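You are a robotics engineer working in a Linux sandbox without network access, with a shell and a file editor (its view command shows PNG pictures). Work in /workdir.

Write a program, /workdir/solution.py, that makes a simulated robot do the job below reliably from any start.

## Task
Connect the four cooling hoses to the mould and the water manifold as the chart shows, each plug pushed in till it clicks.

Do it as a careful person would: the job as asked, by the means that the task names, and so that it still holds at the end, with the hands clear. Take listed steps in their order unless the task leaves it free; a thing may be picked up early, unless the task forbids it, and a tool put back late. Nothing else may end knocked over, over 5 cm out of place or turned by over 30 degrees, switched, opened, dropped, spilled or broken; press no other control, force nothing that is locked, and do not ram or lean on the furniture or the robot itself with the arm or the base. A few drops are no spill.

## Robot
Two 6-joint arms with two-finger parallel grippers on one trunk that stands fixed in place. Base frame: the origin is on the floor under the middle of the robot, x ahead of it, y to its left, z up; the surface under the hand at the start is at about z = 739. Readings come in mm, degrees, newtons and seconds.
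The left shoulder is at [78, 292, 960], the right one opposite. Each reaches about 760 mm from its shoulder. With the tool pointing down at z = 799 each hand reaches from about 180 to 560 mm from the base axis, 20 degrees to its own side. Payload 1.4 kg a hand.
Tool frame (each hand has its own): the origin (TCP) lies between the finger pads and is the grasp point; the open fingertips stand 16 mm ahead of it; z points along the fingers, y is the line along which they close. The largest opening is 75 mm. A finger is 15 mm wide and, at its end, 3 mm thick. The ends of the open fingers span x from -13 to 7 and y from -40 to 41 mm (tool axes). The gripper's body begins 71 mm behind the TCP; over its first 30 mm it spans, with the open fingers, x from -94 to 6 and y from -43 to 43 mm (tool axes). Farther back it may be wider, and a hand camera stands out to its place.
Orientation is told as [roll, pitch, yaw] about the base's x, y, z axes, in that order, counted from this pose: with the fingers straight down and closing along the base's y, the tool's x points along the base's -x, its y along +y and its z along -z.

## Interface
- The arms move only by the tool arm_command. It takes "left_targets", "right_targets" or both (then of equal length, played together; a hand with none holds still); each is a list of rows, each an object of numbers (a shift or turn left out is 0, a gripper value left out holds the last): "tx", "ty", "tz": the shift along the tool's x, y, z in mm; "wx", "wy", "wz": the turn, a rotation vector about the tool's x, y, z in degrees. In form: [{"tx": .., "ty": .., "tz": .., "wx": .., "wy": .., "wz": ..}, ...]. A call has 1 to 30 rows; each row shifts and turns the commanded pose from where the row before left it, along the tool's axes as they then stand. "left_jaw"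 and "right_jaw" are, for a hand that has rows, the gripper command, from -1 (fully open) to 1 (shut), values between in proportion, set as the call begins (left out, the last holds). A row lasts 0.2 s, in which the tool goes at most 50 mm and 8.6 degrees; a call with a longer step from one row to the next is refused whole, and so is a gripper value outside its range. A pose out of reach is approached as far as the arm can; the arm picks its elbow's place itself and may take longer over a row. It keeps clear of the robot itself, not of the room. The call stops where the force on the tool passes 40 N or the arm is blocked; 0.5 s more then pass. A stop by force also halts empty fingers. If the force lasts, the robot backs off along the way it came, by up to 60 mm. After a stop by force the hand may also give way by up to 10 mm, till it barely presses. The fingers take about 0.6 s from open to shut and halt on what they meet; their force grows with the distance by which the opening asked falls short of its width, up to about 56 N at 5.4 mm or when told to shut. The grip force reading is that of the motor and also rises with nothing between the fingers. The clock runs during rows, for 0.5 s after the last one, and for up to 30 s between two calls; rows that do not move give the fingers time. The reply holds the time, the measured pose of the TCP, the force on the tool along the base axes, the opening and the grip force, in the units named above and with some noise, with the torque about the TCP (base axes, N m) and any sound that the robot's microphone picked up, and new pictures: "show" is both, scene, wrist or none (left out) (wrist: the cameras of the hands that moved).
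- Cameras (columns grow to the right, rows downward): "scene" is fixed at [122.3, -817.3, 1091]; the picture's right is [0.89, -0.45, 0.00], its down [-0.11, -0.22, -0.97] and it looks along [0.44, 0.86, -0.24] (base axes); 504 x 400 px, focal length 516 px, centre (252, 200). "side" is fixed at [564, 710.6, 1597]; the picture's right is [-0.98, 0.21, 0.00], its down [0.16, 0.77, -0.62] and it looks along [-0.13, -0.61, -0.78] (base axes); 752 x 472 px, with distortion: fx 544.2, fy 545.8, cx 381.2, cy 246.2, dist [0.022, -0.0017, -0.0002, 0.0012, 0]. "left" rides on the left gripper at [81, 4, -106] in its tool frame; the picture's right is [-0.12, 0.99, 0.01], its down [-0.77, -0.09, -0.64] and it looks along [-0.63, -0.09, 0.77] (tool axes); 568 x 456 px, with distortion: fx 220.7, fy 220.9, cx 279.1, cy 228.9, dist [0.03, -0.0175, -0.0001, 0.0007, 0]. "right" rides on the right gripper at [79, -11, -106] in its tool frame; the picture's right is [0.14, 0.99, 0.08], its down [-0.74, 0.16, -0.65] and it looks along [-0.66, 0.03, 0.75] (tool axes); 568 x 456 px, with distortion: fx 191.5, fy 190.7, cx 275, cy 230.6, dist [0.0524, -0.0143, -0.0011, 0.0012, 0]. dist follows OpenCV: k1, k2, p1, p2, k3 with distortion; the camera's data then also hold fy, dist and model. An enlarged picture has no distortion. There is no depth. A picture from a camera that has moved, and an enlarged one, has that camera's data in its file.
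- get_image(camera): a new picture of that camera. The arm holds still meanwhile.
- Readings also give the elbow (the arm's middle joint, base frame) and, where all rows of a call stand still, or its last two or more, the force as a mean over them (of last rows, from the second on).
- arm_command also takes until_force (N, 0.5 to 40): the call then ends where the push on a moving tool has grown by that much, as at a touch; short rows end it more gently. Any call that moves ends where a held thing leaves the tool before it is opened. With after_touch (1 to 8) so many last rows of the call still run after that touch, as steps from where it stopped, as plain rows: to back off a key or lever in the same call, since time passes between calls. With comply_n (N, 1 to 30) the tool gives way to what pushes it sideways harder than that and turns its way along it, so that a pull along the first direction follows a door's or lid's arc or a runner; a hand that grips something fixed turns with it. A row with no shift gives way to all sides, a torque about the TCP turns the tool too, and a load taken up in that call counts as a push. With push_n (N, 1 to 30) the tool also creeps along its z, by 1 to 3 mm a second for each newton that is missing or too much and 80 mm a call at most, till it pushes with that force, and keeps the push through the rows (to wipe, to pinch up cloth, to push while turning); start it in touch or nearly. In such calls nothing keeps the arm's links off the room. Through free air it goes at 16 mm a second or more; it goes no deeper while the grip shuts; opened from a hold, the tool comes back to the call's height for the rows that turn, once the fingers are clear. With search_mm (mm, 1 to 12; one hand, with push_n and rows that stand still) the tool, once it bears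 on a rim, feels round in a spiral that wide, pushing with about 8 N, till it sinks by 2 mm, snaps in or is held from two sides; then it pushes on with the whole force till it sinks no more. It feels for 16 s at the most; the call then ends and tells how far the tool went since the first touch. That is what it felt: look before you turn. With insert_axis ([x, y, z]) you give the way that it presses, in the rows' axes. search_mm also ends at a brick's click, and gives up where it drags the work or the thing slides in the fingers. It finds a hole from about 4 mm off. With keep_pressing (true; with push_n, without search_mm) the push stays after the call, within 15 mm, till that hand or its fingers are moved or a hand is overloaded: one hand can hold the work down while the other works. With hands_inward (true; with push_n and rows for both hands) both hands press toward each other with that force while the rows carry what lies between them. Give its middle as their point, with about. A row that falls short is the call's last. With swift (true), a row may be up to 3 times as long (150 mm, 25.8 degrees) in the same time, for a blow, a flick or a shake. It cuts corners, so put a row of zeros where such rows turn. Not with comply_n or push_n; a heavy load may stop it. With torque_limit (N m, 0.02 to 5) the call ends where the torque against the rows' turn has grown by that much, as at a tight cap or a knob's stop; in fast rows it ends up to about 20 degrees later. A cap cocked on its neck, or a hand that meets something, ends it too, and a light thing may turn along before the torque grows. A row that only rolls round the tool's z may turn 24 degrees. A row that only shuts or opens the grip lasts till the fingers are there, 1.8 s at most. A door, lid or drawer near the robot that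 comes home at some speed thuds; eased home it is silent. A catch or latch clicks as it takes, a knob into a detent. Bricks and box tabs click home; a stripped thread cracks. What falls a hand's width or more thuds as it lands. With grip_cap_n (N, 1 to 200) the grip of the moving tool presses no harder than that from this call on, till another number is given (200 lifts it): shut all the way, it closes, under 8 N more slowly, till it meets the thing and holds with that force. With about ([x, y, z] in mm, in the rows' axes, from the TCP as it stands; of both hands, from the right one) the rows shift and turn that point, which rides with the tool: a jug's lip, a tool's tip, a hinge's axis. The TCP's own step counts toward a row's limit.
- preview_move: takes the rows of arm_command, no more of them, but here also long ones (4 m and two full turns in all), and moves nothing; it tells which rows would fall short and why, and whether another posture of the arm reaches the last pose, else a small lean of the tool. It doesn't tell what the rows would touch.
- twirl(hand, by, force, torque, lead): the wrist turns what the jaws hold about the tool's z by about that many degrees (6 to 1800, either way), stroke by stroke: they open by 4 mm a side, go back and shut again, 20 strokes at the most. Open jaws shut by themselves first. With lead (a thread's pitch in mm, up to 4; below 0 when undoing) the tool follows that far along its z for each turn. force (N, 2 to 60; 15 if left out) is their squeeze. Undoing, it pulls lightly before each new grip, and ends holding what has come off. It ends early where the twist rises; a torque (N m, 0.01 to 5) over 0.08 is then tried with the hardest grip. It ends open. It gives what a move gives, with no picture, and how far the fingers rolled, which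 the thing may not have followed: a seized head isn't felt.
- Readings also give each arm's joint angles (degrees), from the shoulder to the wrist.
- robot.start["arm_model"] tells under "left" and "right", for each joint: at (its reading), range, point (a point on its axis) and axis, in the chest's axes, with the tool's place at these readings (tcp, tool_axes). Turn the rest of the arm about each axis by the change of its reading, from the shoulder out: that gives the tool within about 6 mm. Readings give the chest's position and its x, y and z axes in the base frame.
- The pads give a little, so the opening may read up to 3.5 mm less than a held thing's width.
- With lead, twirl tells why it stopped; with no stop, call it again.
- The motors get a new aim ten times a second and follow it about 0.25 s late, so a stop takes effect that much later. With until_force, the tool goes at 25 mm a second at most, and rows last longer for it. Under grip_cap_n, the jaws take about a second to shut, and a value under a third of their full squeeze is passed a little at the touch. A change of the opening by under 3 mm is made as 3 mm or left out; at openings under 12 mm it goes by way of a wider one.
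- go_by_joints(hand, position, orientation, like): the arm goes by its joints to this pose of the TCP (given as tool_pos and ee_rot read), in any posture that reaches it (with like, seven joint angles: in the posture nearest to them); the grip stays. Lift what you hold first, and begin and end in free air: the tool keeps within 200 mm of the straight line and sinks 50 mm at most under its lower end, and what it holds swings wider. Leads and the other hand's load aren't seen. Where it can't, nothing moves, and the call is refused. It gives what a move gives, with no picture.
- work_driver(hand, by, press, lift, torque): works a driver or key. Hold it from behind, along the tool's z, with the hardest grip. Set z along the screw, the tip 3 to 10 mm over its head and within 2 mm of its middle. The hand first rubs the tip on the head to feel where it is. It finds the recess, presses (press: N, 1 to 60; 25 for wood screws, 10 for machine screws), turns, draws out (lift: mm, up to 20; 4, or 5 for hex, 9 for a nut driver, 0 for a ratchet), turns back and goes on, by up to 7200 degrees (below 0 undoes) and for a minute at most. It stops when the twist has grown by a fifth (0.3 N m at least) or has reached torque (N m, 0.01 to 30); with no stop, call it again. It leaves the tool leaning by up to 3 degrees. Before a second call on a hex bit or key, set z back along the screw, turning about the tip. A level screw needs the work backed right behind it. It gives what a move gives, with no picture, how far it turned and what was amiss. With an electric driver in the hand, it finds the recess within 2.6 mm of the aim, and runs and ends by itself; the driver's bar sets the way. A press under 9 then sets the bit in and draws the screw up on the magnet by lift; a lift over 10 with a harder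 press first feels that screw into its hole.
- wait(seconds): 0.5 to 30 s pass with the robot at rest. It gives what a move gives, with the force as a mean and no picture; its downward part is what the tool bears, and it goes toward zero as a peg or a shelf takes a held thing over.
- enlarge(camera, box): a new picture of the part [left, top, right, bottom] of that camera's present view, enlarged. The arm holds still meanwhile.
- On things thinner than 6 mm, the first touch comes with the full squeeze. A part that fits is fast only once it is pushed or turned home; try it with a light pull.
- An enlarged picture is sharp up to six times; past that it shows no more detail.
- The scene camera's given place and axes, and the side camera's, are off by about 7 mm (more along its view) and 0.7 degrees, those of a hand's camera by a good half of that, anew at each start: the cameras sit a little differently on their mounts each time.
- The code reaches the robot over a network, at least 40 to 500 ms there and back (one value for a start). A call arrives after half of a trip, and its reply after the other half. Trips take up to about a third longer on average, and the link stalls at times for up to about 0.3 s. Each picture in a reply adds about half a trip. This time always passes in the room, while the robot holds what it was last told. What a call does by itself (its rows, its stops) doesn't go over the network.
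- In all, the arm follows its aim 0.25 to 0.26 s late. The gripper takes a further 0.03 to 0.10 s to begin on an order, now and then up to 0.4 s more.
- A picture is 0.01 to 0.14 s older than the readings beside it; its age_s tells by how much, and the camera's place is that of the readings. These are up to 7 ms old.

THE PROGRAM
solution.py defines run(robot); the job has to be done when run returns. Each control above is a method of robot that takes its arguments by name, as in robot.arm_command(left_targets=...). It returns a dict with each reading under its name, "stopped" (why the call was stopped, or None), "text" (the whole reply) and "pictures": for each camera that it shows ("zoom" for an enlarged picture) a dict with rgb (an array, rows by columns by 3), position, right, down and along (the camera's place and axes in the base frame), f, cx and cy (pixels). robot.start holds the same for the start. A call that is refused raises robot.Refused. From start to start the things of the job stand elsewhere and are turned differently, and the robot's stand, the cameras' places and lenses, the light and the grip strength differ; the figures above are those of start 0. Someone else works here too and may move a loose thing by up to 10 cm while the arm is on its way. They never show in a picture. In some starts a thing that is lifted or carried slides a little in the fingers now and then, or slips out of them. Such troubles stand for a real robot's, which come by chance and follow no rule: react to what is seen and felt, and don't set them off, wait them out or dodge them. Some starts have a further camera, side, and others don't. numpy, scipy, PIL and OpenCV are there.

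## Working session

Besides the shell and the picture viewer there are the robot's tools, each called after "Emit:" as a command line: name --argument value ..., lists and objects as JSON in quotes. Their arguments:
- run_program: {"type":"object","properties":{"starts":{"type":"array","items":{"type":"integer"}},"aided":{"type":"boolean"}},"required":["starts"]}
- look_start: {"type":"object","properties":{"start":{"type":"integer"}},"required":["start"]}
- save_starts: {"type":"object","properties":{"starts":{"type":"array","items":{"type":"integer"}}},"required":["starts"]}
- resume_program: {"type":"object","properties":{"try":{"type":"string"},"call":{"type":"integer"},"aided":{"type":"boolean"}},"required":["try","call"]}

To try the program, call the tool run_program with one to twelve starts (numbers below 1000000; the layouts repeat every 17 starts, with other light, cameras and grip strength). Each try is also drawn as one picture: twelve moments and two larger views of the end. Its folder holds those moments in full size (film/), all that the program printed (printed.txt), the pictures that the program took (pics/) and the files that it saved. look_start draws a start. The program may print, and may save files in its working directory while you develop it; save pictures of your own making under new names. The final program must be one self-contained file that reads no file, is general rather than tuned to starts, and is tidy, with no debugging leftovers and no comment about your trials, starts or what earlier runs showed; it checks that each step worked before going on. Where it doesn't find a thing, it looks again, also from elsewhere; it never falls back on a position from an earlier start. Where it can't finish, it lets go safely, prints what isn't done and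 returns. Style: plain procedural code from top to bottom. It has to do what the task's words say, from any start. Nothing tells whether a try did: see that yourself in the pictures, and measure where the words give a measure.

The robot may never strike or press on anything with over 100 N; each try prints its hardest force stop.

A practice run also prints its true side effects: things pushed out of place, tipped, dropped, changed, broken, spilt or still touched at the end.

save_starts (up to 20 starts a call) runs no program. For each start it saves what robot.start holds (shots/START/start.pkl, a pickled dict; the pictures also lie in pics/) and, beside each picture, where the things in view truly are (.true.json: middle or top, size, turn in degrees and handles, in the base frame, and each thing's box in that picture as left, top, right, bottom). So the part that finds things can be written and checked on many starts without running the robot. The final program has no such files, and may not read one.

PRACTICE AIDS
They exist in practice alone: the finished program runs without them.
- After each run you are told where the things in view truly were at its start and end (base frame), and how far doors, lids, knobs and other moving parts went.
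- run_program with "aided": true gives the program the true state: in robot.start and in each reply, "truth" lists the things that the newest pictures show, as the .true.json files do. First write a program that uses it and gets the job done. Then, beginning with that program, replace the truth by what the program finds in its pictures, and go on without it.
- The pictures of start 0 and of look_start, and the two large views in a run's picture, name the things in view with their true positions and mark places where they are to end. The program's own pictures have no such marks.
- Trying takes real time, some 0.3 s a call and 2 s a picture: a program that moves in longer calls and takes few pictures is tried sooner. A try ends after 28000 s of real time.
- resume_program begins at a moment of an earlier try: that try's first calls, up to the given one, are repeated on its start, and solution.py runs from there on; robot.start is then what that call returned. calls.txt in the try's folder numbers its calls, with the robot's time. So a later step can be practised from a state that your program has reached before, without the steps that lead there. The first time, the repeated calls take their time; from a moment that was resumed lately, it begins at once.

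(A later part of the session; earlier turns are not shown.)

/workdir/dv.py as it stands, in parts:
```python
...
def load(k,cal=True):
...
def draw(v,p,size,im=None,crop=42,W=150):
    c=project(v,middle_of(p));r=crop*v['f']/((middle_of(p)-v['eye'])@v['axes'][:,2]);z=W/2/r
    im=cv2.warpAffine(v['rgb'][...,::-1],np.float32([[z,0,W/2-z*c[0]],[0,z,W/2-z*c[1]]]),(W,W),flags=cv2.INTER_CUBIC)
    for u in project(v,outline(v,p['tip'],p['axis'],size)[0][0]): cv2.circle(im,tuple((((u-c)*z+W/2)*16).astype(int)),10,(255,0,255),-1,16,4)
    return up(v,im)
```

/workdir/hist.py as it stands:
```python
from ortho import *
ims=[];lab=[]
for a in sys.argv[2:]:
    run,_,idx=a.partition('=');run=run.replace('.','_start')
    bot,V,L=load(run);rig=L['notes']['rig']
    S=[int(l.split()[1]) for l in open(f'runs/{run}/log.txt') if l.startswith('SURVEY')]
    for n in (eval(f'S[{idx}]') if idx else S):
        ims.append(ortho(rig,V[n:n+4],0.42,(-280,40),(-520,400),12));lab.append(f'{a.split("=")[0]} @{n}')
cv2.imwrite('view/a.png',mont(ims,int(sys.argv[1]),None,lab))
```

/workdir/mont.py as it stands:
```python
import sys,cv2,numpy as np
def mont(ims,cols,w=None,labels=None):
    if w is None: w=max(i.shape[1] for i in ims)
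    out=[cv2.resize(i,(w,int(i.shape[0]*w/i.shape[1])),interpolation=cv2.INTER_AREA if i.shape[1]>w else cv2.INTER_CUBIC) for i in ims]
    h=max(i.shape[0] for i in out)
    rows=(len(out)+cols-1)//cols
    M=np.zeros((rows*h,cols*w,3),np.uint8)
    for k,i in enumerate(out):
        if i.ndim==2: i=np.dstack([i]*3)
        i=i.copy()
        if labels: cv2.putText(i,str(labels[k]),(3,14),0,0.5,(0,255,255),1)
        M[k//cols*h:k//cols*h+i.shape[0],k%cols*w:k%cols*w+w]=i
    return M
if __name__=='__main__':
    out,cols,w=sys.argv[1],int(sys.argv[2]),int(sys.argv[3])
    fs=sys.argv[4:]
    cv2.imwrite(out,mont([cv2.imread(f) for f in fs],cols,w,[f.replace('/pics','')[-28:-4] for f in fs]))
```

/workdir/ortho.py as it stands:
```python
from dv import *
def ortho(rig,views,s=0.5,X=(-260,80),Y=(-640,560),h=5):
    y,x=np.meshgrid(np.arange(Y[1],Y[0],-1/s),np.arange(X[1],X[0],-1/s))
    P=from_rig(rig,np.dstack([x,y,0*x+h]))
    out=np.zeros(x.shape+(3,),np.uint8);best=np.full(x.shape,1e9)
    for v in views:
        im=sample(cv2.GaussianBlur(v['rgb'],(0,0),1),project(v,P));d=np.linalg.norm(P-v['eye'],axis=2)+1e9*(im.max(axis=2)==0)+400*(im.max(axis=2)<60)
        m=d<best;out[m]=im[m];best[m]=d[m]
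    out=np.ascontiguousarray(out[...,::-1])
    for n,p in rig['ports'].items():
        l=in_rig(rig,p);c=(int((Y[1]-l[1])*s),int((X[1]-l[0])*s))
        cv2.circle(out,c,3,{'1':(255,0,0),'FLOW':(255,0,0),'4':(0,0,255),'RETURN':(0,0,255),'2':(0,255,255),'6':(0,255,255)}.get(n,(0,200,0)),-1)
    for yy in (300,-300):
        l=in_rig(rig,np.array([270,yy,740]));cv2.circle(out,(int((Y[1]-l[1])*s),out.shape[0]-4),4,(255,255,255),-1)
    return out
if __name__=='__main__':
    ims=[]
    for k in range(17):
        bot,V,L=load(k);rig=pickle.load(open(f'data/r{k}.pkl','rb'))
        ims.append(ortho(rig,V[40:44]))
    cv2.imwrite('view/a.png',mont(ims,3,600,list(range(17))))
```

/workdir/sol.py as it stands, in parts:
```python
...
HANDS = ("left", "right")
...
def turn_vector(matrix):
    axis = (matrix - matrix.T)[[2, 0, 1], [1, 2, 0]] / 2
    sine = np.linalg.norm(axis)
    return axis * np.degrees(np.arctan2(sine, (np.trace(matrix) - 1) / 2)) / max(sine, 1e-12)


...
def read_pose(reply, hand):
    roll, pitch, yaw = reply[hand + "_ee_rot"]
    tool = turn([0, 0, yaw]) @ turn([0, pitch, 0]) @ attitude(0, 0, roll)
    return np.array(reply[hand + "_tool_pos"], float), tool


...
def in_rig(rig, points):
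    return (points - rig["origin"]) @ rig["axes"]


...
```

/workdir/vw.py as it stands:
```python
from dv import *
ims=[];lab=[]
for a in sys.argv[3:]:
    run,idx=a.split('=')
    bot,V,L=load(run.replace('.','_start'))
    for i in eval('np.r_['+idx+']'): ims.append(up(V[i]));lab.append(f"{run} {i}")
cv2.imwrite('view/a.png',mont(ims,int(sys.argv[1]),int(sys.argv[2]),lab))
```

View /workdir/view/a.png

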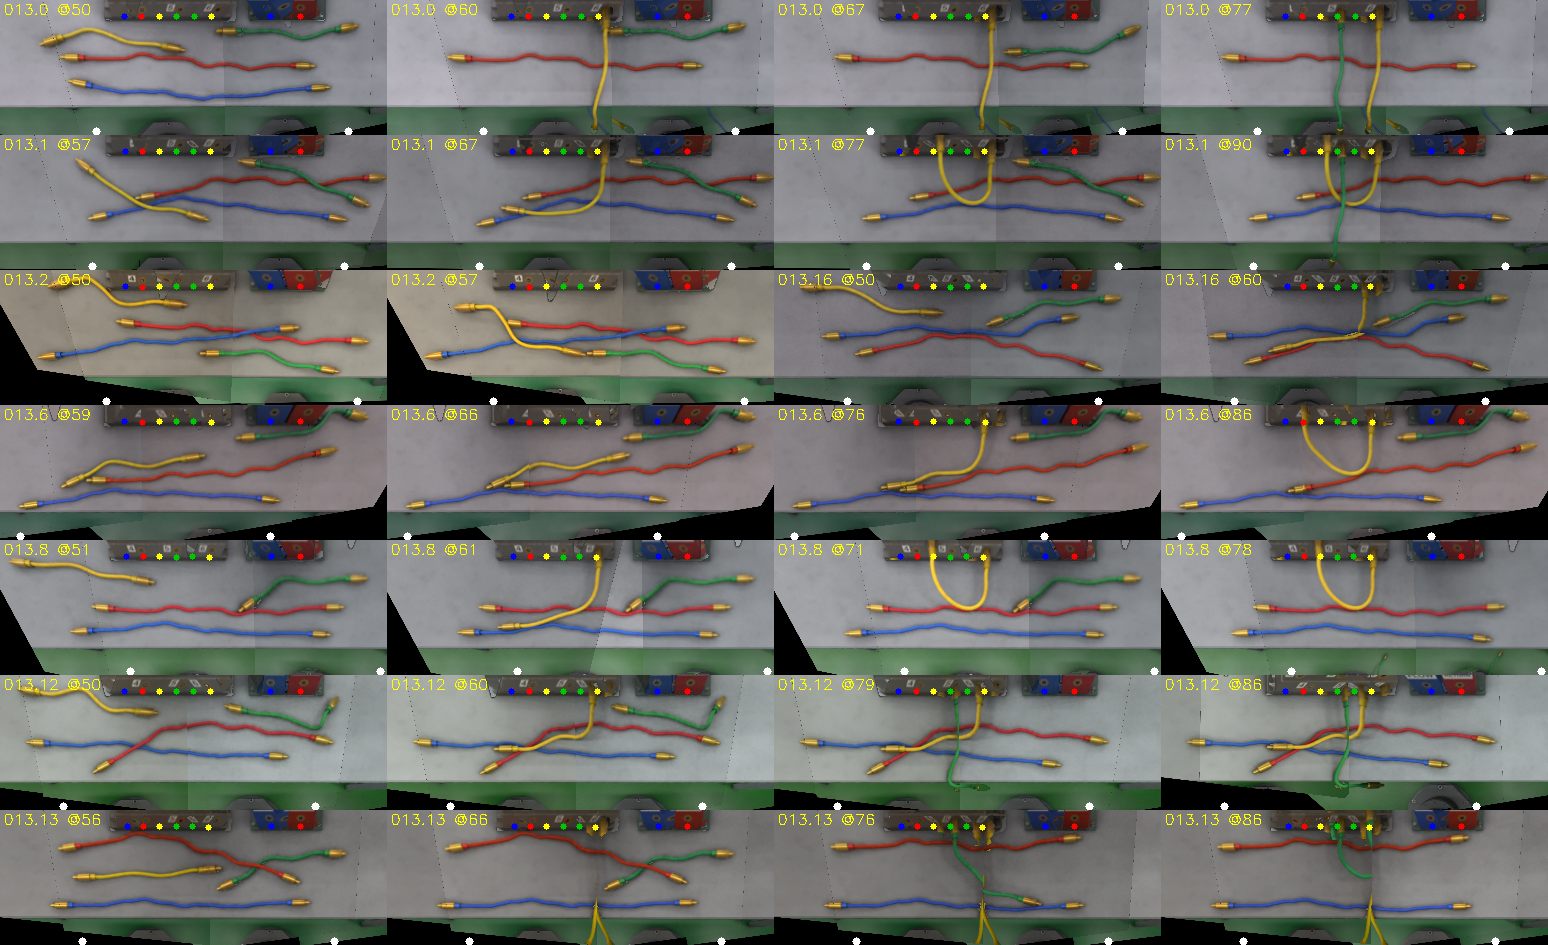

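```bash
cd /workdir && cat > sn.py <<'E'
import sys,glob,cv2,numpy as np
from mont import mont
ims=[];lab=[]
for a in sys.argv[3:]:
    run,_,idx=a.partition('=');F=sorted(glob.glob('runs/'+run.replace('.','_start')+'/s[0-9]*.jpg'))
    for i in (eval('np.r_['+idx+']') if idx else range(len(F))):
        if i<len(F): ims.append(cv2.imread(F[i])[120:390,0:380]);lab.append(run+' '+F[i].split('/')[-1][1:-4])
cv2.imwrite('view/a.png',mont(ims,int(sys.argv[1]),int(sys.argv[2]),lab))
E
python3 sn.py 4 380 013.0=0,1 013.1=1,2,5,6 013.2=1,2 013.8=0,1,3,4 013.13=0,1,2,3 013.6=2,3 013.16=0,1
```

```text
(no output)
```

View /workdir/view/a.png

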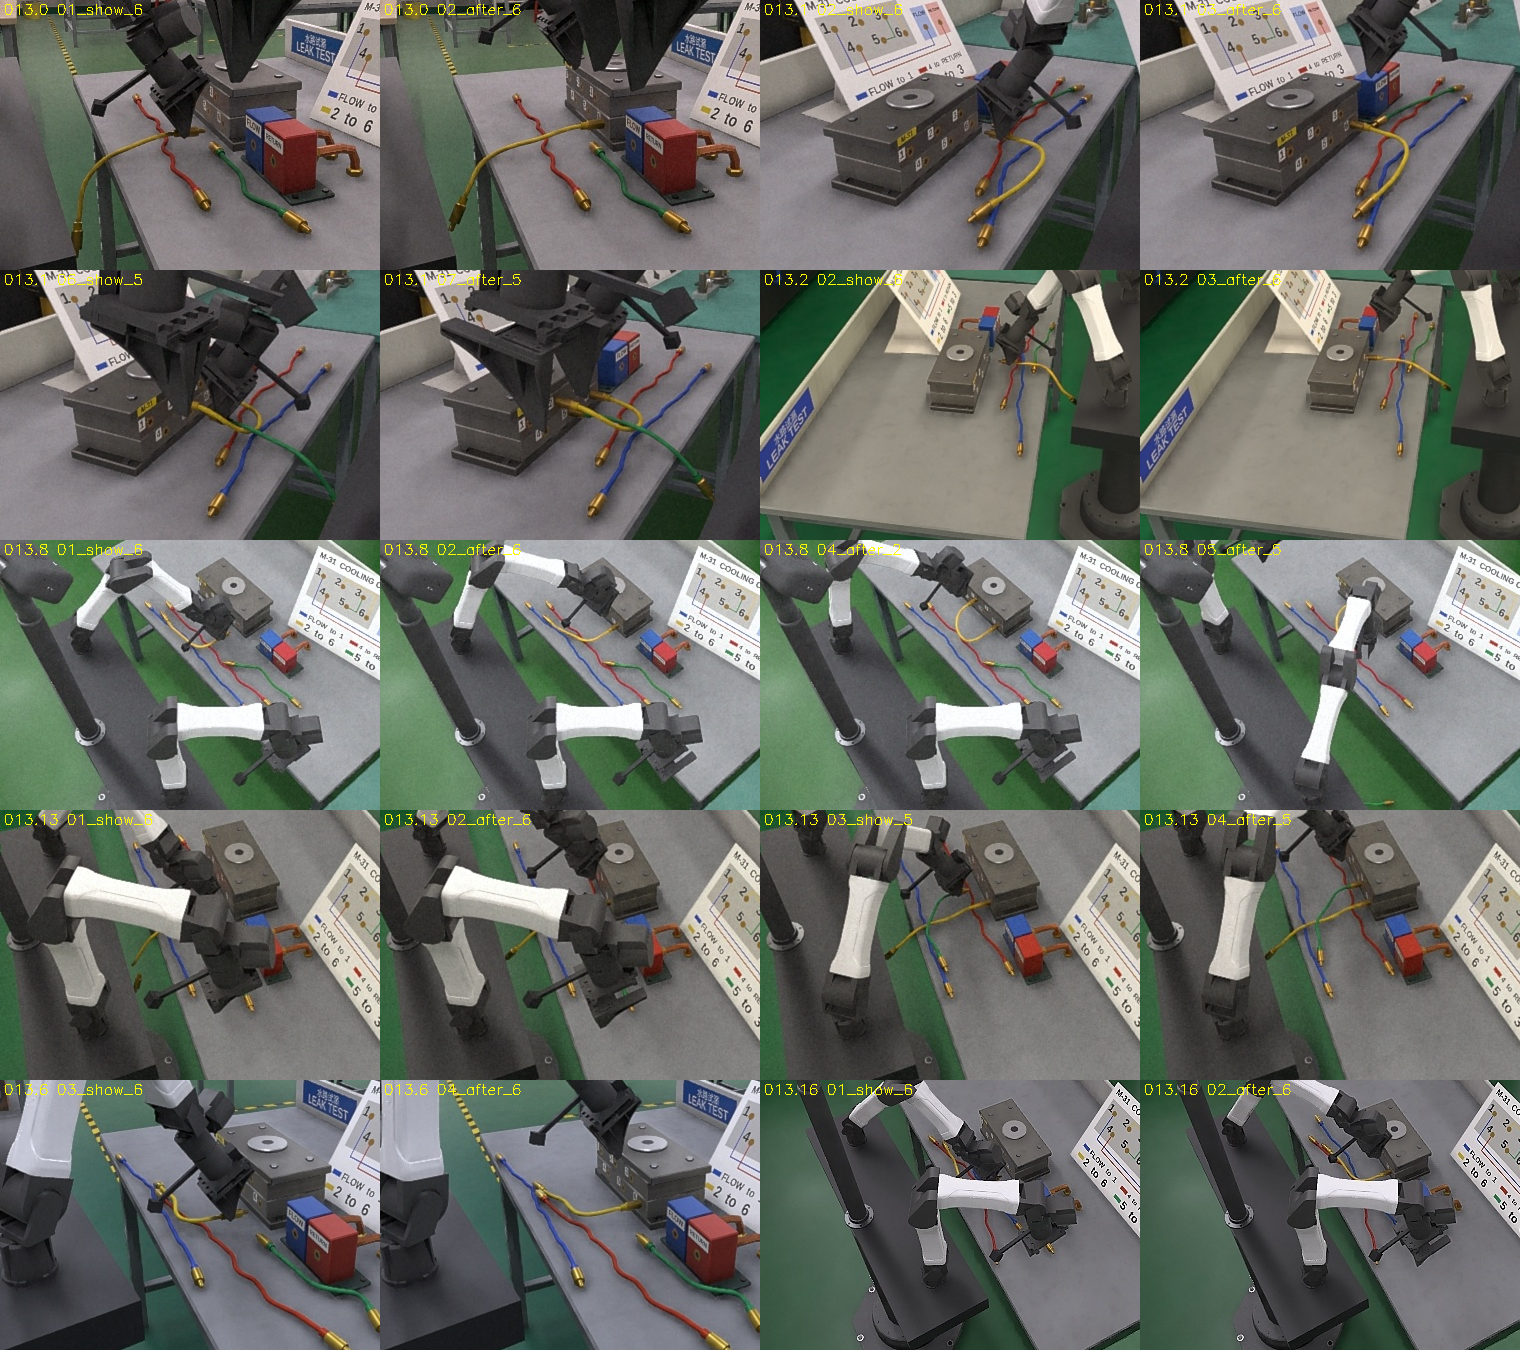

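```bash
cd /workdir && seg(){ awk -v n="$2" '$1=="SURVEY"{p=($2==n)} p' runs/$1/log.txt | grep -vE "${3:-creep|push|  port}" | tr -d "'," | sed 's/np.float32//g;s/array//g;s/hand: //;s/  */ /g' | cut -c1-170; }; declare -f seg > seg.sh; seg 013_start8 71; seg 013_start6 93; seg 013_start6 124; seg 013_start16 60; seg 013_start1 77 'creep|  port'; seg 013_start12 60; cat > t12.py <<'E'
from dv import *
for k in (0,1,2,6,8,12,13,16):
    L=pickle.load(open(f'runs/013_start{k}/log.pkl','rb'));rig=L['notes']['rig'];last={h:(0,0) for h in HANDS}
    for cmd,o in L['trace']:
        for h in HANDS:
            w=o[h+'_width']
            if 14<last[h][0]<20 and w<12: print(k,h,last[h],o['time_s'],w,in_rig(rig,np.array(o[h+'_tool_pos'])))
            last[h]=(w,o['time_s'],in_rig(rig,np.array(o[h+'_tool_pos'])))
E
python3 t12.py
```

```text
SURVEY 71 call 167 [(r -120 154 8 93 97) (b -180 206 8 101 97) (b -184 -358 9 -86 94) (r -119 -389 9 -81 89) (g -113 -192 9 135 85) (g -50 -446 8 -83 77) (y -110 22 8 76 
options [(20 5 r False) (22 5 l False) (42 3 r False) (48 FLOW l True) (60 FLOW l False) (60 FLOW r False) (71 RETURN r True)]
 above 75 [(([-129. -169. 9.8]) [(0.982278)])] {right yaw: 0 lean: 0 back: 28 roll: 0 opening: 22}
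 behind 76 [-128.7 -168.5 10.2] 3.27 0.98 0.89 {right yaw: 0 lean: 0 back: 28 roll: 0 opening: 22}
 down [-0.7 -0.1 8.1]
 shut [-0.5 -0.2 8.1] 16.46
 lay at [-155. -219.8 10.7] 44.89 10
 !! t 274.5 call 184 [heard: thud thud]
STEP green 5 right relay True
SURVEY 93 call 242 [(b -183 -241 9 -105 100) (b -197 329 10 89 100) (r -159 70 9 92 95) (g -82 -186 9 86 93) (g 3 -440 8 -98 91) (r -58 -469 9 -85 88) (y -118 -51 9 -103 
options [(4 5 r True) (17 5 r False) (28 5 l False) (39 3 r False) (59 FLOW r False) (60 FLOW l False) (69 RETURN r True)]
 above 97 [(([ -83.9 -160.4 9. ]) [(1.0)])] {right yaw: 0 lean: 33.0 back: 42.5 roll: 0 opening: 30}
 behind 98 [ -83.8 -160.8 10. ] 0.95 1.0 0.83 {right yaw: 0 lean: 33.0 back: 42.5 roll: 0 opening: 22}
 down [ 0.7 -0.1 1.7]
 shut [0.3 0.8 1.8] 16.9
 !! t 370.8 call 257 [heard: thud stopped in row 28 (right hand): the held thing left the tool; the commanded pose is now the measured one]
STEP green 5 right ready False
SURVEY 124 call 369 [(b -199 265 10 86 99) (b -153 -305 9 -100 98) (r -158 70 9 89 95) (r -58 -468 9 -84 83) (y -89 -110 9 -41 58) (y -7 47 9 0 54) (y -43 37 9 -169 52) (
options [(23 FLOW r True) (37 FLOW r False) (48 RETURN r True) (62 RETURN r False) (89 4 r True) (91 1 r True) (95 1 l True)]
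 above 128 [(([-155. -331.3 11.2]) [(0.99862695)])] {right yaw: 0 lean: 33.0 back: 42.5 roll: 0 opening: 30}
 behind 129 [-155. -330.6 12.3] 2.45 1.0 0.79 {right yaw: 0 lean: 33.0 back: 42.5 roll: 0 opening: 30}
 down [-0.7 0.9 2.6]
 shut [-0.4 -2.6 2.2] 16.6
 hold 131 0.73 [46.1 0.3 -9.2] [ 0.2 -2.3]
 fits 17.75 17.75
 entered (0 0.5) [-5.7 -1.1 0.3] [-0.1 -0.5 8.1]
 eased [-4.1 -1. 4.3] False 12
 hold 134 0.74 [46.1 0.4 -9.1] [ 0.4 -2.4]
 fits 17.6 17.6
 entered (0 2) [-6.4 0.5 2.4] [0.1 0.5 7.5]
 eased [-4.9 -0.3 6.6] False 12
 hold 137 0.74 [46.6 0.4 -9. ] [ 0.5 -2.4]
 fits 18.06 18.06
 entered (2 0) [-6. 1.5 0.4] [0. 0.3 7.7]
 eased [-6.5 2.4 4.1] False 12
 hold 140 0.74 [46.3 0.4 -9.1] [ 0.5 -2.4]
 fits 17.83 17.83
 entered (-2 0) [-5.9 -1.2 5.7] [ 0.1 0.6 11.2]
 eased [-4.3 -1.7 9.7] False 12
 lay at [-155. -363.6 10.7] -98.92 10
 !! t 678.2 call 475 [heard: thud thud]
STEP blue FLOW right ready False
SURVEY 60 call 117 [(b -116 259 9 90 99) (r -187 -356 10 -113 99) (r -174 176 10 102 98) (b -72 -297 9 -85 97) (g -25 -401 8 -90 95) (g -80 -130 9 109 94) (y -147 118 11 
options [(22 2 r True) (33 2 r False) (35 2 l False) (38 5 r False) (40 5 l False) (55 3 r True) (60 3 r False)]
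 above 64 [(([-155.6 150. 9.7]) [(0.85568005)])] {right yaw: 0 lean: 33.0 back: 42.5 roll: 0 opening: 30}
 behind 65 [-155.5 149.5 9.6] 1.08 0.82 0.8 {right yaw: 0 lean: 33.0 back: 42.5 roll: 0 opening: 30}
 down [ 1.5 -1.1 12.4]
 shut [ 3.8 -3.2 13.4] 16.5
 hold 67 0.73 [ 35.3 0.4 -17.1] [ 0.3 -1.7]
 fits 4.75 4.75
 lay at [-105. 123.3 10.7] 100.59 10
STEP yellow 2 right ready False
SURVEY 77 call 190 [(b -156 -404 10 -102 99) (b -155 163 9 96 98) (g -116 -457 9 -116 98) (r -59 -495 9 -91 97) (r -105 51 9 98 94) (g -22 -193 8 81 91) (y -116 -14 9 -97
options [(12 5 r True) (22 5 r False) (24 5 l False) (37 3 r False) (48 FLOW l True) (59 FLOW r False) (62 FLOW l False)]
 above 81 [(([ -17.4 -163.8 8. ]) [(0.98183256)])] {right yaw: 0 lean: 33.0 back: 42.5 roll: -16 opening: 22}
 behind 82 [ -17.3 -165. 7. ] -5.1 0.97 0.74 {right yaw: 0 lean: 33.0 back: 42.5 roll: -16 opening: 22}
 down [-0.3 1.7 1.6]
 shut [ 0.8 -0.5 1.4] 16.46
 hold 84 0.6 [42.6 0.5 -7.9] [0.7 5.1]
 fits 0.85 0.85
 entered (0 0.5) [-4.2 -0.2 -0.8] [0. 0.6 1. ]
 push 3 [ 2.9 -1. 0.2] 1.39
 push 6 [ 4.3 -1.9 0.1] 7.98
 push 9 [ 8.2 -2.6 -0.4] 13.26
 push 12 [ 9.2 -3.6 0.2] 14.16
 push 15 [ 9.9 -4.4 -0.1] 13.61
 push 18 [10.4 -5.3 0.3] 19.63
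 push 21 [11. -5.7 0.3] 22.75
 !! t 328.4 call 228 [stopped in row 2 (right hand): the force on the tool passed its limit at 40 N (the readings are from after the stop); the commanded pose is now the 
 push 24 [ 0.1 -0.1 -2. ] 7.4
 eased [ 8.7 -1.8 2.1] False 24
 hold 87 0.55 [ 43.1 0.7 -11.6] [ 0.9 -1.2]
 fits 6.85 6.85
 entered (0 2) [ 4.4 -1.3 1.4] [0.1 8.8 2.6]
 push 3 [ 4.9 -1.2 1.2] 4.51
 push 6 [ 6.3 -2.1 1.2] 6.42
 push 9 [ 9.6 -2.9 0.9] 11.77
 push 12 [11. -3.4 0.7] 12.78
 push 15 [11.9 -4. 1.1] 12.58
 !! t 351.6 call 248 [heard: snap]
 push 18 [16. -5.2 0.7] 17.95
 eased [15.3 -0.8 1.9] True 18
STEP green 5 right ready True
SURVEY 60 call 115 [(b -119 312 8 84 99) (b -152 -257 9 -95 99) (r -114 -366 9 -108 98) (r -180 154 10 117 97) (y -135 119 10 89 94) (g -37 -158 8 75 94) (g -26 -392 8 -3
options [(28 5 r True) (29 2 r True) (40 5 r False) (41 2 l False) (41 2 r False) (46 5 l False) (52 3 r True)]
 above 64 [(([ -30.3 -130.7 8.1]) [(0.99948525)])] {right yaw: 0 lean: 33.0 back: 42.5 roll: -8 opening: 30}
 behind 65 [ -30.3 -130.5 6.1] -1.53 1.0 0.7 {right yaw: 0 lean: 33.0 back: 42.5 roll: -8 opening: 22}
 down [0.3 0.7 1.1]
 shut [ 1.5 -0.7 1.7] 16.41
 hold 67 0.8 [42.2 0.3 -9. ] [0.4 1.1]
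 fits 2.45 2.45
 entered (0 0.5) [1.8 1. 0.3] [0. 1.6 1.1]
 eased [-1. -1.1 -2.7] False 12
 hold 70 0.78 [41.9 0.4 -9.2] [0.5 1.1]
 fits 2.18 2.18
 entered (0 2) [1.5 0.4 1.6] [0. 1.2 0.5]
 eased [-0.3 2.4 -0.5] False 12
 hold 73 0.76 [41.9 0.5 -8.9] [0.7 1.2]
 fits 2.14 2.14
 entered (2 0) [ 1.6 0.8 -0.6] [0. 0.4 1.2]
 eased [-1. 1.6 -0.3] False 12
 hold 76 0.77 [42.2 0.5 -9. ] [0.7 1.2]
 fits 2.35 2.35
 entered (-2 0) [ 3.5 -2.6 0.8] [0. 0.7 0.7]
 !! t 250.7 call 210 [heard: snap]
 eased [14.3 -1.7 0.9] True 18
STEP green 5 right ready True
6 right (17.1, 364.3, array([ -72.1, -200.2,   41.2])) 370.8 0.0 [-71.5 -25.4 135.7]
```

```bash
cd /workdir && python3 hist.py 4 013.1=5:9 013.8=3:7 013.12=6:12 013.6=8:10 013.13=3:10 013.0=7:8
```

```text
(no output)
```

View /workdir/view/a.png

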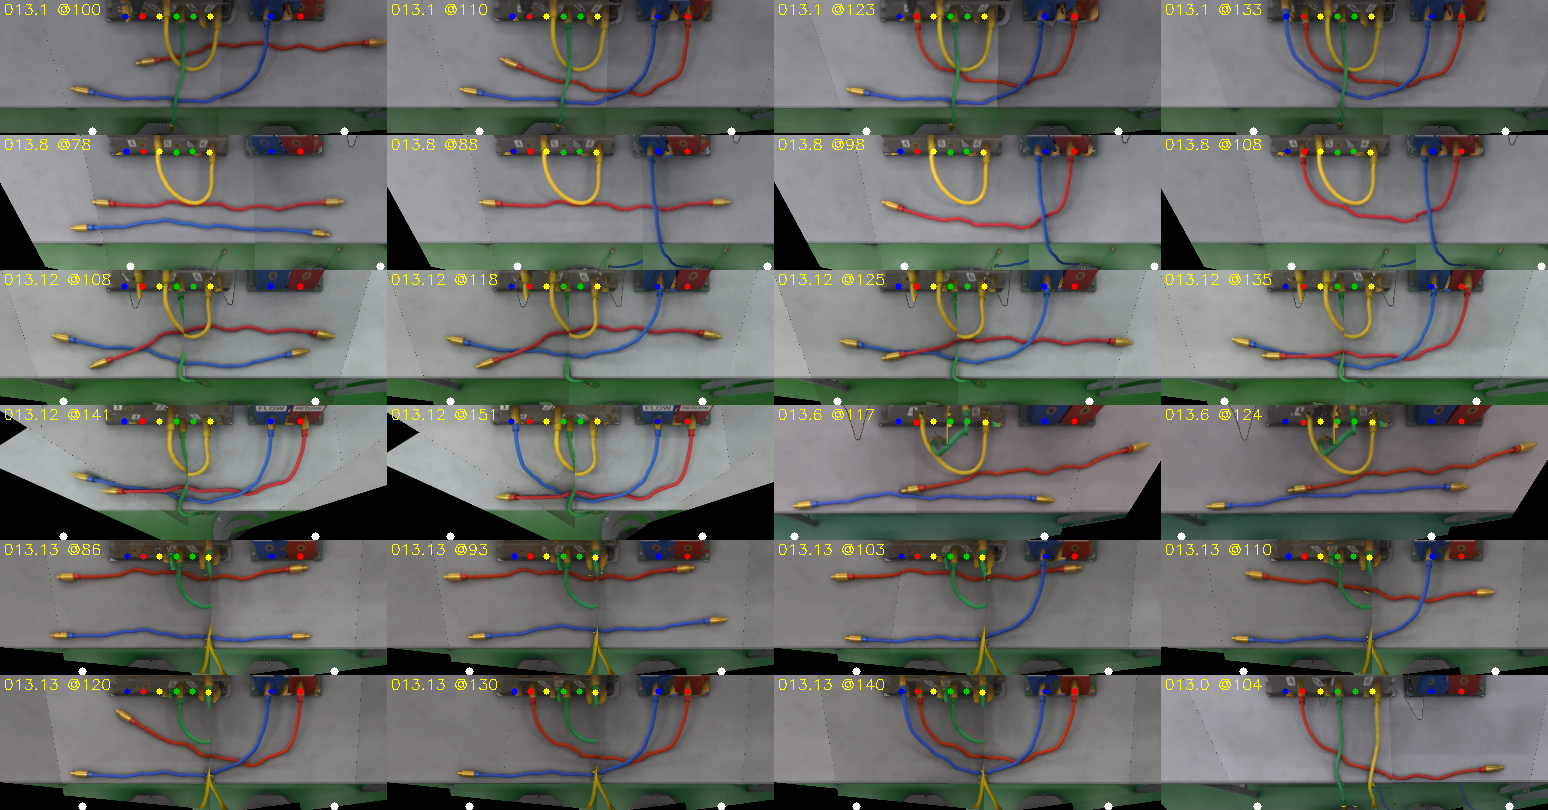

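```bash
cd /workdir && . ./seg.sh; seg 013_start6 124 'xx' | sed -n 11,32p; seg 013_start12 60 'creep' | sed -n 7,16p; seg 013_start1 110 creep | sed -n 7,40p; python3 vw.py 3 500 013.6=131,132,133 013.12=67,68,69 013.1=117,118,119
```

```text
 port 131 0.92 [-0. -2.8 1.4]
 port 132 0.89 [0. 0. 0.8]
 hold 131 0.73 [46.1 0.3 -9.2] [ 0.2 -2.3]
 fits 17.75 17.75
 creep 28 [-9.7 1.5 -8.8]
 creep 21 [-12.8 2.1 -7.7]
 creep 15 [-13.8 1.4 -5.3]
 creep 11 [-14.6 2.2 -2.7]
 creep 8 [-13.8 1.7 0.2]
 creep 5.5 [-12. 2.2 1.7]
 creep 3.5 [-13.4 1.9 -0.9]
 creep 3.2 [-13.3 1.8 -0.2]
 entered (0 0.5) [-5.7 -1.1 0.3] [-0.1 -0.5 8.1]
 push 3 [-0.7 -0.7 4.4] 2.69
 push 6 [-1. -1.3 4.3] 6.86
 push 9 [-1.2 -1.6 4.5] 10.84
 push 12 [-1.2 -1.8 4.2] 10.74
 eased [-4.1 -1. 4.3] False 12
 port 134 0.92 [-0. -2.6 1.2]
 port 135 0.88 [-0. -0.8 0.8]
 hold 134 0.74 [46.1 0.4 -9.1] [ 0.4 -2.4]
 fits 17.6 17.6
 port 67 0.94 [ 0. -3.6 -0.6]
 port 68 0.93 [-0. 0.4 0. ]
 hold 67 0.8 [42.2 0.3 -9. ] [0.4 1.1]
 fits 2.45 2.45
 entered (0 0.5) [1.8 1. 0.3] [0. 1.6 1.1]
 push 3 [ 1.3 1. -2.4] 2.75
 push 6 [ 1.6 0.2 -1.9] 4.21
 push 9 [ 1.7 -0.6 -2.2] 8.1
 push 12 [ 2. -1.4 -2.2] 11.46
 eased [-1. -1.1 -2.7] False 12
 port 117 0.93 [ 0. -0.4 1. ]
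 port 118 0.84 [-0. 1.2 0.6]
 hold 117 0.77 [42.2 -0.3 -6.3] [-0.2 2.2]
 fits 1.45 1.45
 entered (0 0.5) [ 2. -0.1 0.6] [-0. -1.2 -1.3]
 push 3 [ 1.9 -0.8 0.7] 3.2
 push 6 [3.1 0. 0.2] 3.46
 push 9 [5.8 0.4 0.2] 8.08
 push 12 [ 6.8 0.9 -0.4] 13.6
 push 15 [ 7.8 1.3 -0.4] 12.82
 push 18 [ 8.9 1.9 -1.2] 23.38
 push 21 [ 8.8 2.4 -1.5] 34.79
 !! t 573.7 call 396 [stopped in row 3 (left hand): the force on the tool passed its limit at 40 N (the readings are from after the stop); the commanded pose is now the m
 push 24 [ 0.5 0.1 -5. ] 2.86
 eased [9.3 0.1 1.1] False 24
 port 120 0.47 [ 0. -1.6 1.6]
 port 121 0.37 [-0. -1.8 -5. ]
 hold 120 0.45 [ 44.7 -0.2 -12. ] [-0.3 -6.8]
 fits 15.89 7.82
 entered (0 2) [3.9 1.1 1.6] [-0. -1.9 -3.4]
 push 3 [5.2 1. 1.5] 6.74
 push 6 [8.9 1.5 1.4] 8.24
 push 9 [9.8 2.4 0.9] 14.3
 push 12 [10.4 2.6 0.4] 20.73
 push 15 [11.1 3.2 0.2] 23.79
 !! t 597.0 call 416 [heard: snap]
 push 18 [14.3 3.4 0.3] 20.47
 eased [15.3 1.2 1.5] True 18
STEP red 4 left ready True
```

View /workdir/view/a.png

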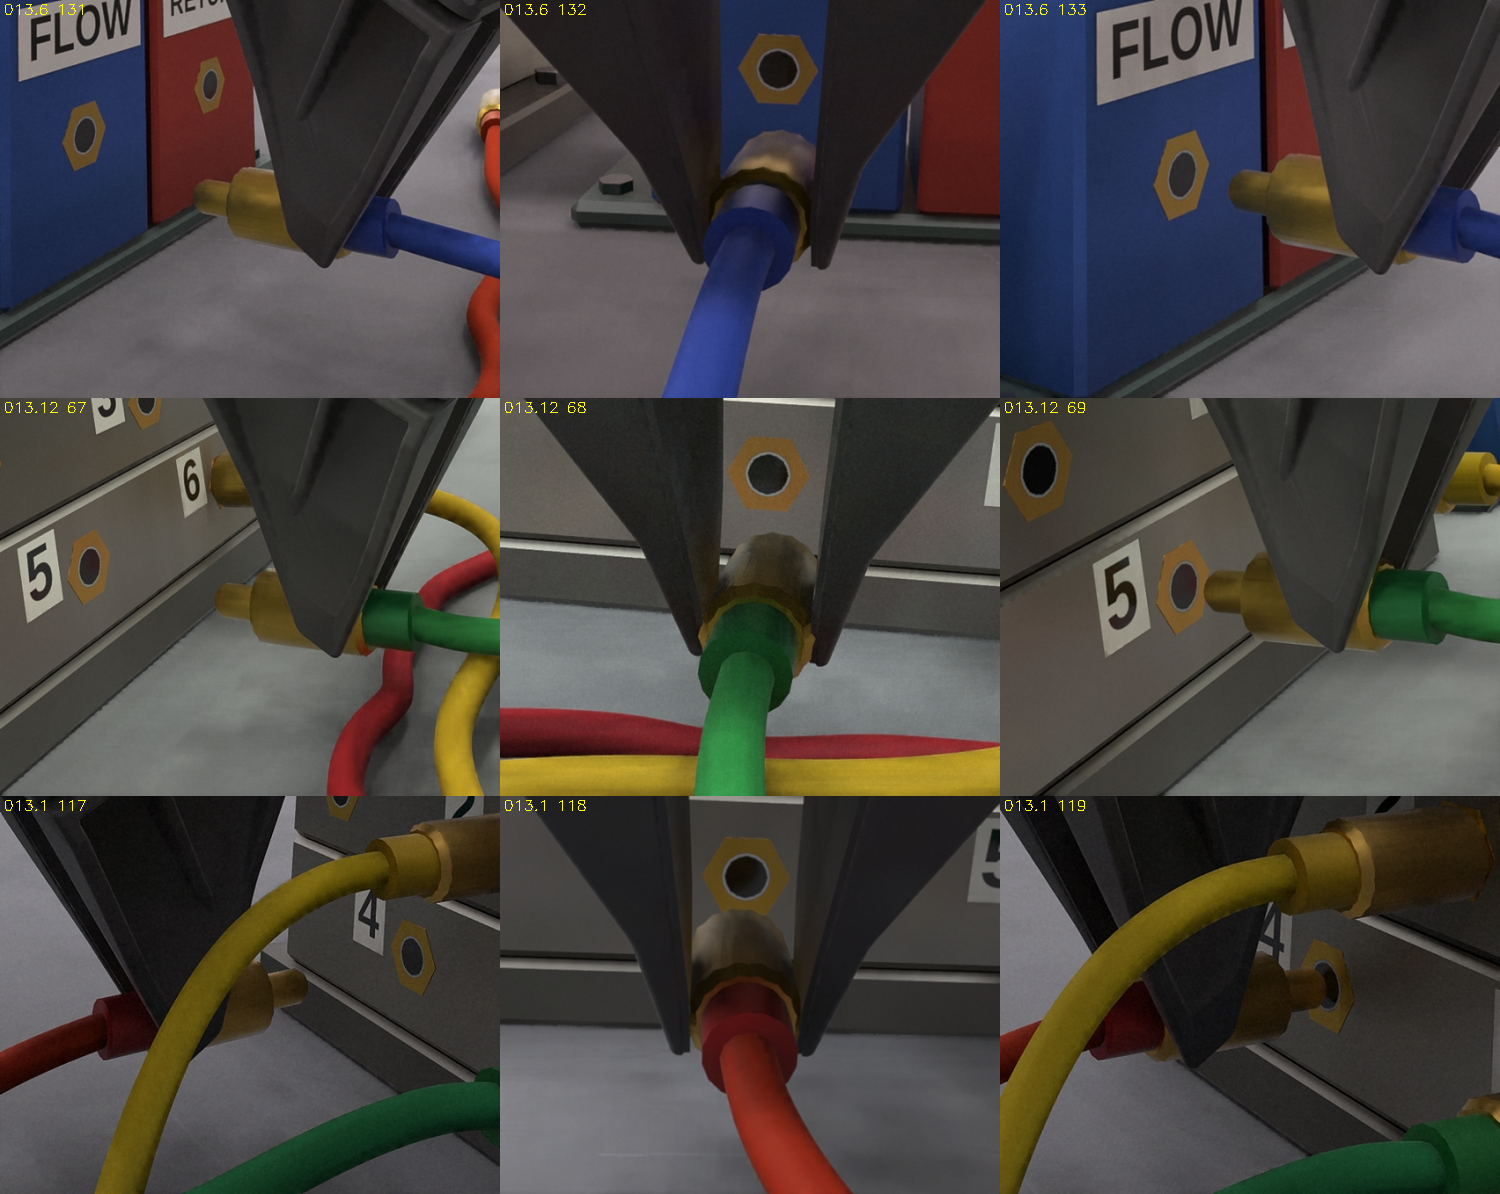

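```bash
cd /workdir && cat > t12.py <<'E'
from dv import *
L=pickle.load(open(f'runs/013_start6/log.pkl','rb'));rig=L['notes']['rig'];t=0
for cmd,o in L['trace']:
    if 'right' in cmd and 355<o['time_s']<720 and (o['time_s']>t+22 or 364<o['time_s']<376):
        t=o['time_s'];p,R=read_pose(o,'right');print(t,p,p-cmd['right'][0],turn_vector(R@cmd['right'][1].T),o['right_contact_force'],o['right_width'])
E
python3 t12.py; for k in 0 1 2 6 8 12 13 16; do grep -h -E "  hold|  fits|eased" runs/013_start$k/log.txt | tr -d '[]' | awk '$1=="hold"{printf "%s (%s %s p%s)",$3,$4,$6,$8} $1=="fits"{printf " c%d",$2} $1=="eased"{printf " %s%s | ",substr($5,1,1),$6}'; echo; done
```

```text
355.1 [ 409.4 -276.4  804.9] [ 1.4 -0.   2.8] [ 0.2 -0.3  0.1] [-0.3, -0.1, -0.1] 21.9
364.3 [ 407.1 -275.1  777.7] [-0.4  0.1 -3. ] [-0.   0.3  0.1] [3.5, -0.6, -2.3] 17.1
370.8 [ 430.8 -101.9  872.2] [-1.  -9.1 -3.3] [-4.5  7.6 14.8] [-0.7, -0.4, -0.6] 0.0
373.2 [ 430.5 -102.   872.2] [-0.2 -0.1 -0. ] [-0.   0.1 -0. ] [-0.4, -0.1, 0.3] 26.1
374.6 [ 422.6 -101.9  898.3] [-1.   0.5 -3.2] [-0.1  0.4  0.1] [0.5, 0.7, 0.0] 26.1
375.6 [ 410.2 -101.4  917.8] [-0.1  1.5 -0.2] [-0.   0.1  0. ] [-0.8, 0.1, -1.1] 26.1
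398.7 [434.1 -58.5 820.6] [ 2.8 14.2 24.7] [ 2.5 -1.5  0.8] [-3.7, 0.2, 10.7] 29.7
432.8 [ 402.8 -338.1  908.8] [-2.3  1.5  1.6] [ 0.2 -0.2  0.3] [-0.9, 0.1, -0.3] 30.0
455.7 [ 427.5 -139.   826.9] [-1.1 -4.4  2. ] [-1.  -0.1 -0.9] [-0.6, 0.0, 1.3] 17.1
478.5 [ 480.4 -138.4  838.6] [-102.9   -2.6 -102.5] [-8.6 28.4  8.2] [-25.6, -3.1, -1.3] 17.1
506.1 [ 299.5 -300.   906.3] [-0.5  2.1  0.3] [0.1 0.2 0.3] [0.5, 0.0, -0.3] 30.0
528.3 [ 314.8 -364.2  908. ] [-2.6  1.7 -1.5] [0.  0.4 0.2] [-2.6, 0.6, -1.0] 26.4
550.8 [ 324.  -345.   823.7] [-2.7  1.4  0.3] [-0.4  0.3  0. ] [0.7, 0.4, -0.8] 30.0
575.2 [ 401.7 -315.1  793.2] [-9.   0.9 -7.3] [0.1 2.4 0.2] [-0.3, 0.0, -1.7] 17.1
597.5 [ 399.9 -316.5  796. ] [-10.8   0.2  -5.8] [-0.1  2.1  0.1] [-0.8, -0.2, -4.8] 17.1
619.8 [ 404.1 -315.3  794.1] [-13.3   0.   -5.7] [-0.1  2.4 -0. ] [-5.3, -1.1, -0.5] 17.1
642.3 [ 409.4 -318.9  798.2] [-13.8   0.3  -5.3] [0.4 2.7 0. ] [-1.9, 0.2, -1.1] 17.1
666.8 [ 403.8 -317.9  829.6] [-8.9  0.1 -5. ] [ 0.1  1.8 -0.1] [-0.3, -0.2, -2.4] 17.1
696.5 [463.9 -63.6 915.4] [-1.9  0.3  4.2] [ 0.2 -0.3 -0.2] [0.7, -0.4, 0.5] 30.0
0.77 (45.6 -8.9 p-1.7) c8 T21 | 0.71 (43.4 -9.4 p-2.7) c8 T21 | 0.74 (45.5 -8.6 p-1.6) c8 T24 | 
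0.74 (44.5 -10. p-2.7) c9 T18 | 0.78 (43.9 -10.8 p-3.1) c12 T24 | 0.6 (42.6 -7.9 p5.1) c0 F24 | 0.55 (43.1 -11.6 p-1.2) c6 T18 | 0.77 (37.6 -12.1 p-3.2) c9 T21 | 0.79 (42.7 -9.4 p-0.4) c13 T21 | 0.77 (42.2 -6.3 p2.2) c1 F24 | 0.45 (44.7 -12. p-6.8) c15 T18 | 0.78 (45.2 -10.1 p-3.2) c14 T21 | 
0.73 (43. -8.3 p-2.6) c7 T21 | 
0.75 (45.6 -9.1 p-2.) c10 T21 | 0.69 (34.6 -9.4 p-4.4) c3 T21 | 0.64 (46.3 -8.9 p-1.4) c13 T21 | 0.73 (46.1 -9.2 p-2.3) c17 F12 | 0.74 (46.1 -9.1 p-2.4) c17 F12 | 0.74 (46.6 -9. p-2.4) c18 F12 | 0.74 (46.3 -9.1 p-2.4) c17 F12 | 
0.79 (44.1 -11.2 p-1.) c9 T18 | 0.84 (40.9 -16.6 p-7.7) c13 T18 | 0.74 (36. -9.4 p-2.6) c8 T24 | 0.74 (42.7 -9. p-1.1) c13 T18 | 0.53 (40.4 -9.1 p-2.1) c5 T21 | 
0.82 (43.1 -11.9 p-2.1) c7 T18 | 0.8 (42.2 -9. p1.1) c2 F12 | 0.78 (41.9 -9.2 p1.1) c2 F12 | 0.76 (41.9 -8.9 p1.2) c2 F12 | 0.77 (42.2 -9. p1.2) c2 T18 | 0.73 (38. -9.8 p-0.6) c4 T21 | 0.72 (45.2 -10. p-2.) c16 T21 | 0.75 (44.3 -8.3 p-0.9) c15 T21 | 0.79 (43.6 -9.1 p-2.1) c11 T21 | 
0.75 (39.2 -9.7 p-2.9) c6 T21 | 0.78 (40.9 -10. p-2.7) c7 T21 | 0.66 (35.9 -13.8 p-5.5) c7 T18 | 0.69 (40.5 -9.7 p-2.3) c12 T21 | 0.74 (39.2 -9. p-1.6) c11 T21 | 0.76 (41.1 -8.8 p-1.6) c6 T18 | 0.79 (43.5 -9.2 p-2.2) c12 T21 | 
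0.72 (42.3 -9.4 p-2.) c7 T21 | 0.73 (35.3 -17.1 p-1.7) c4
```

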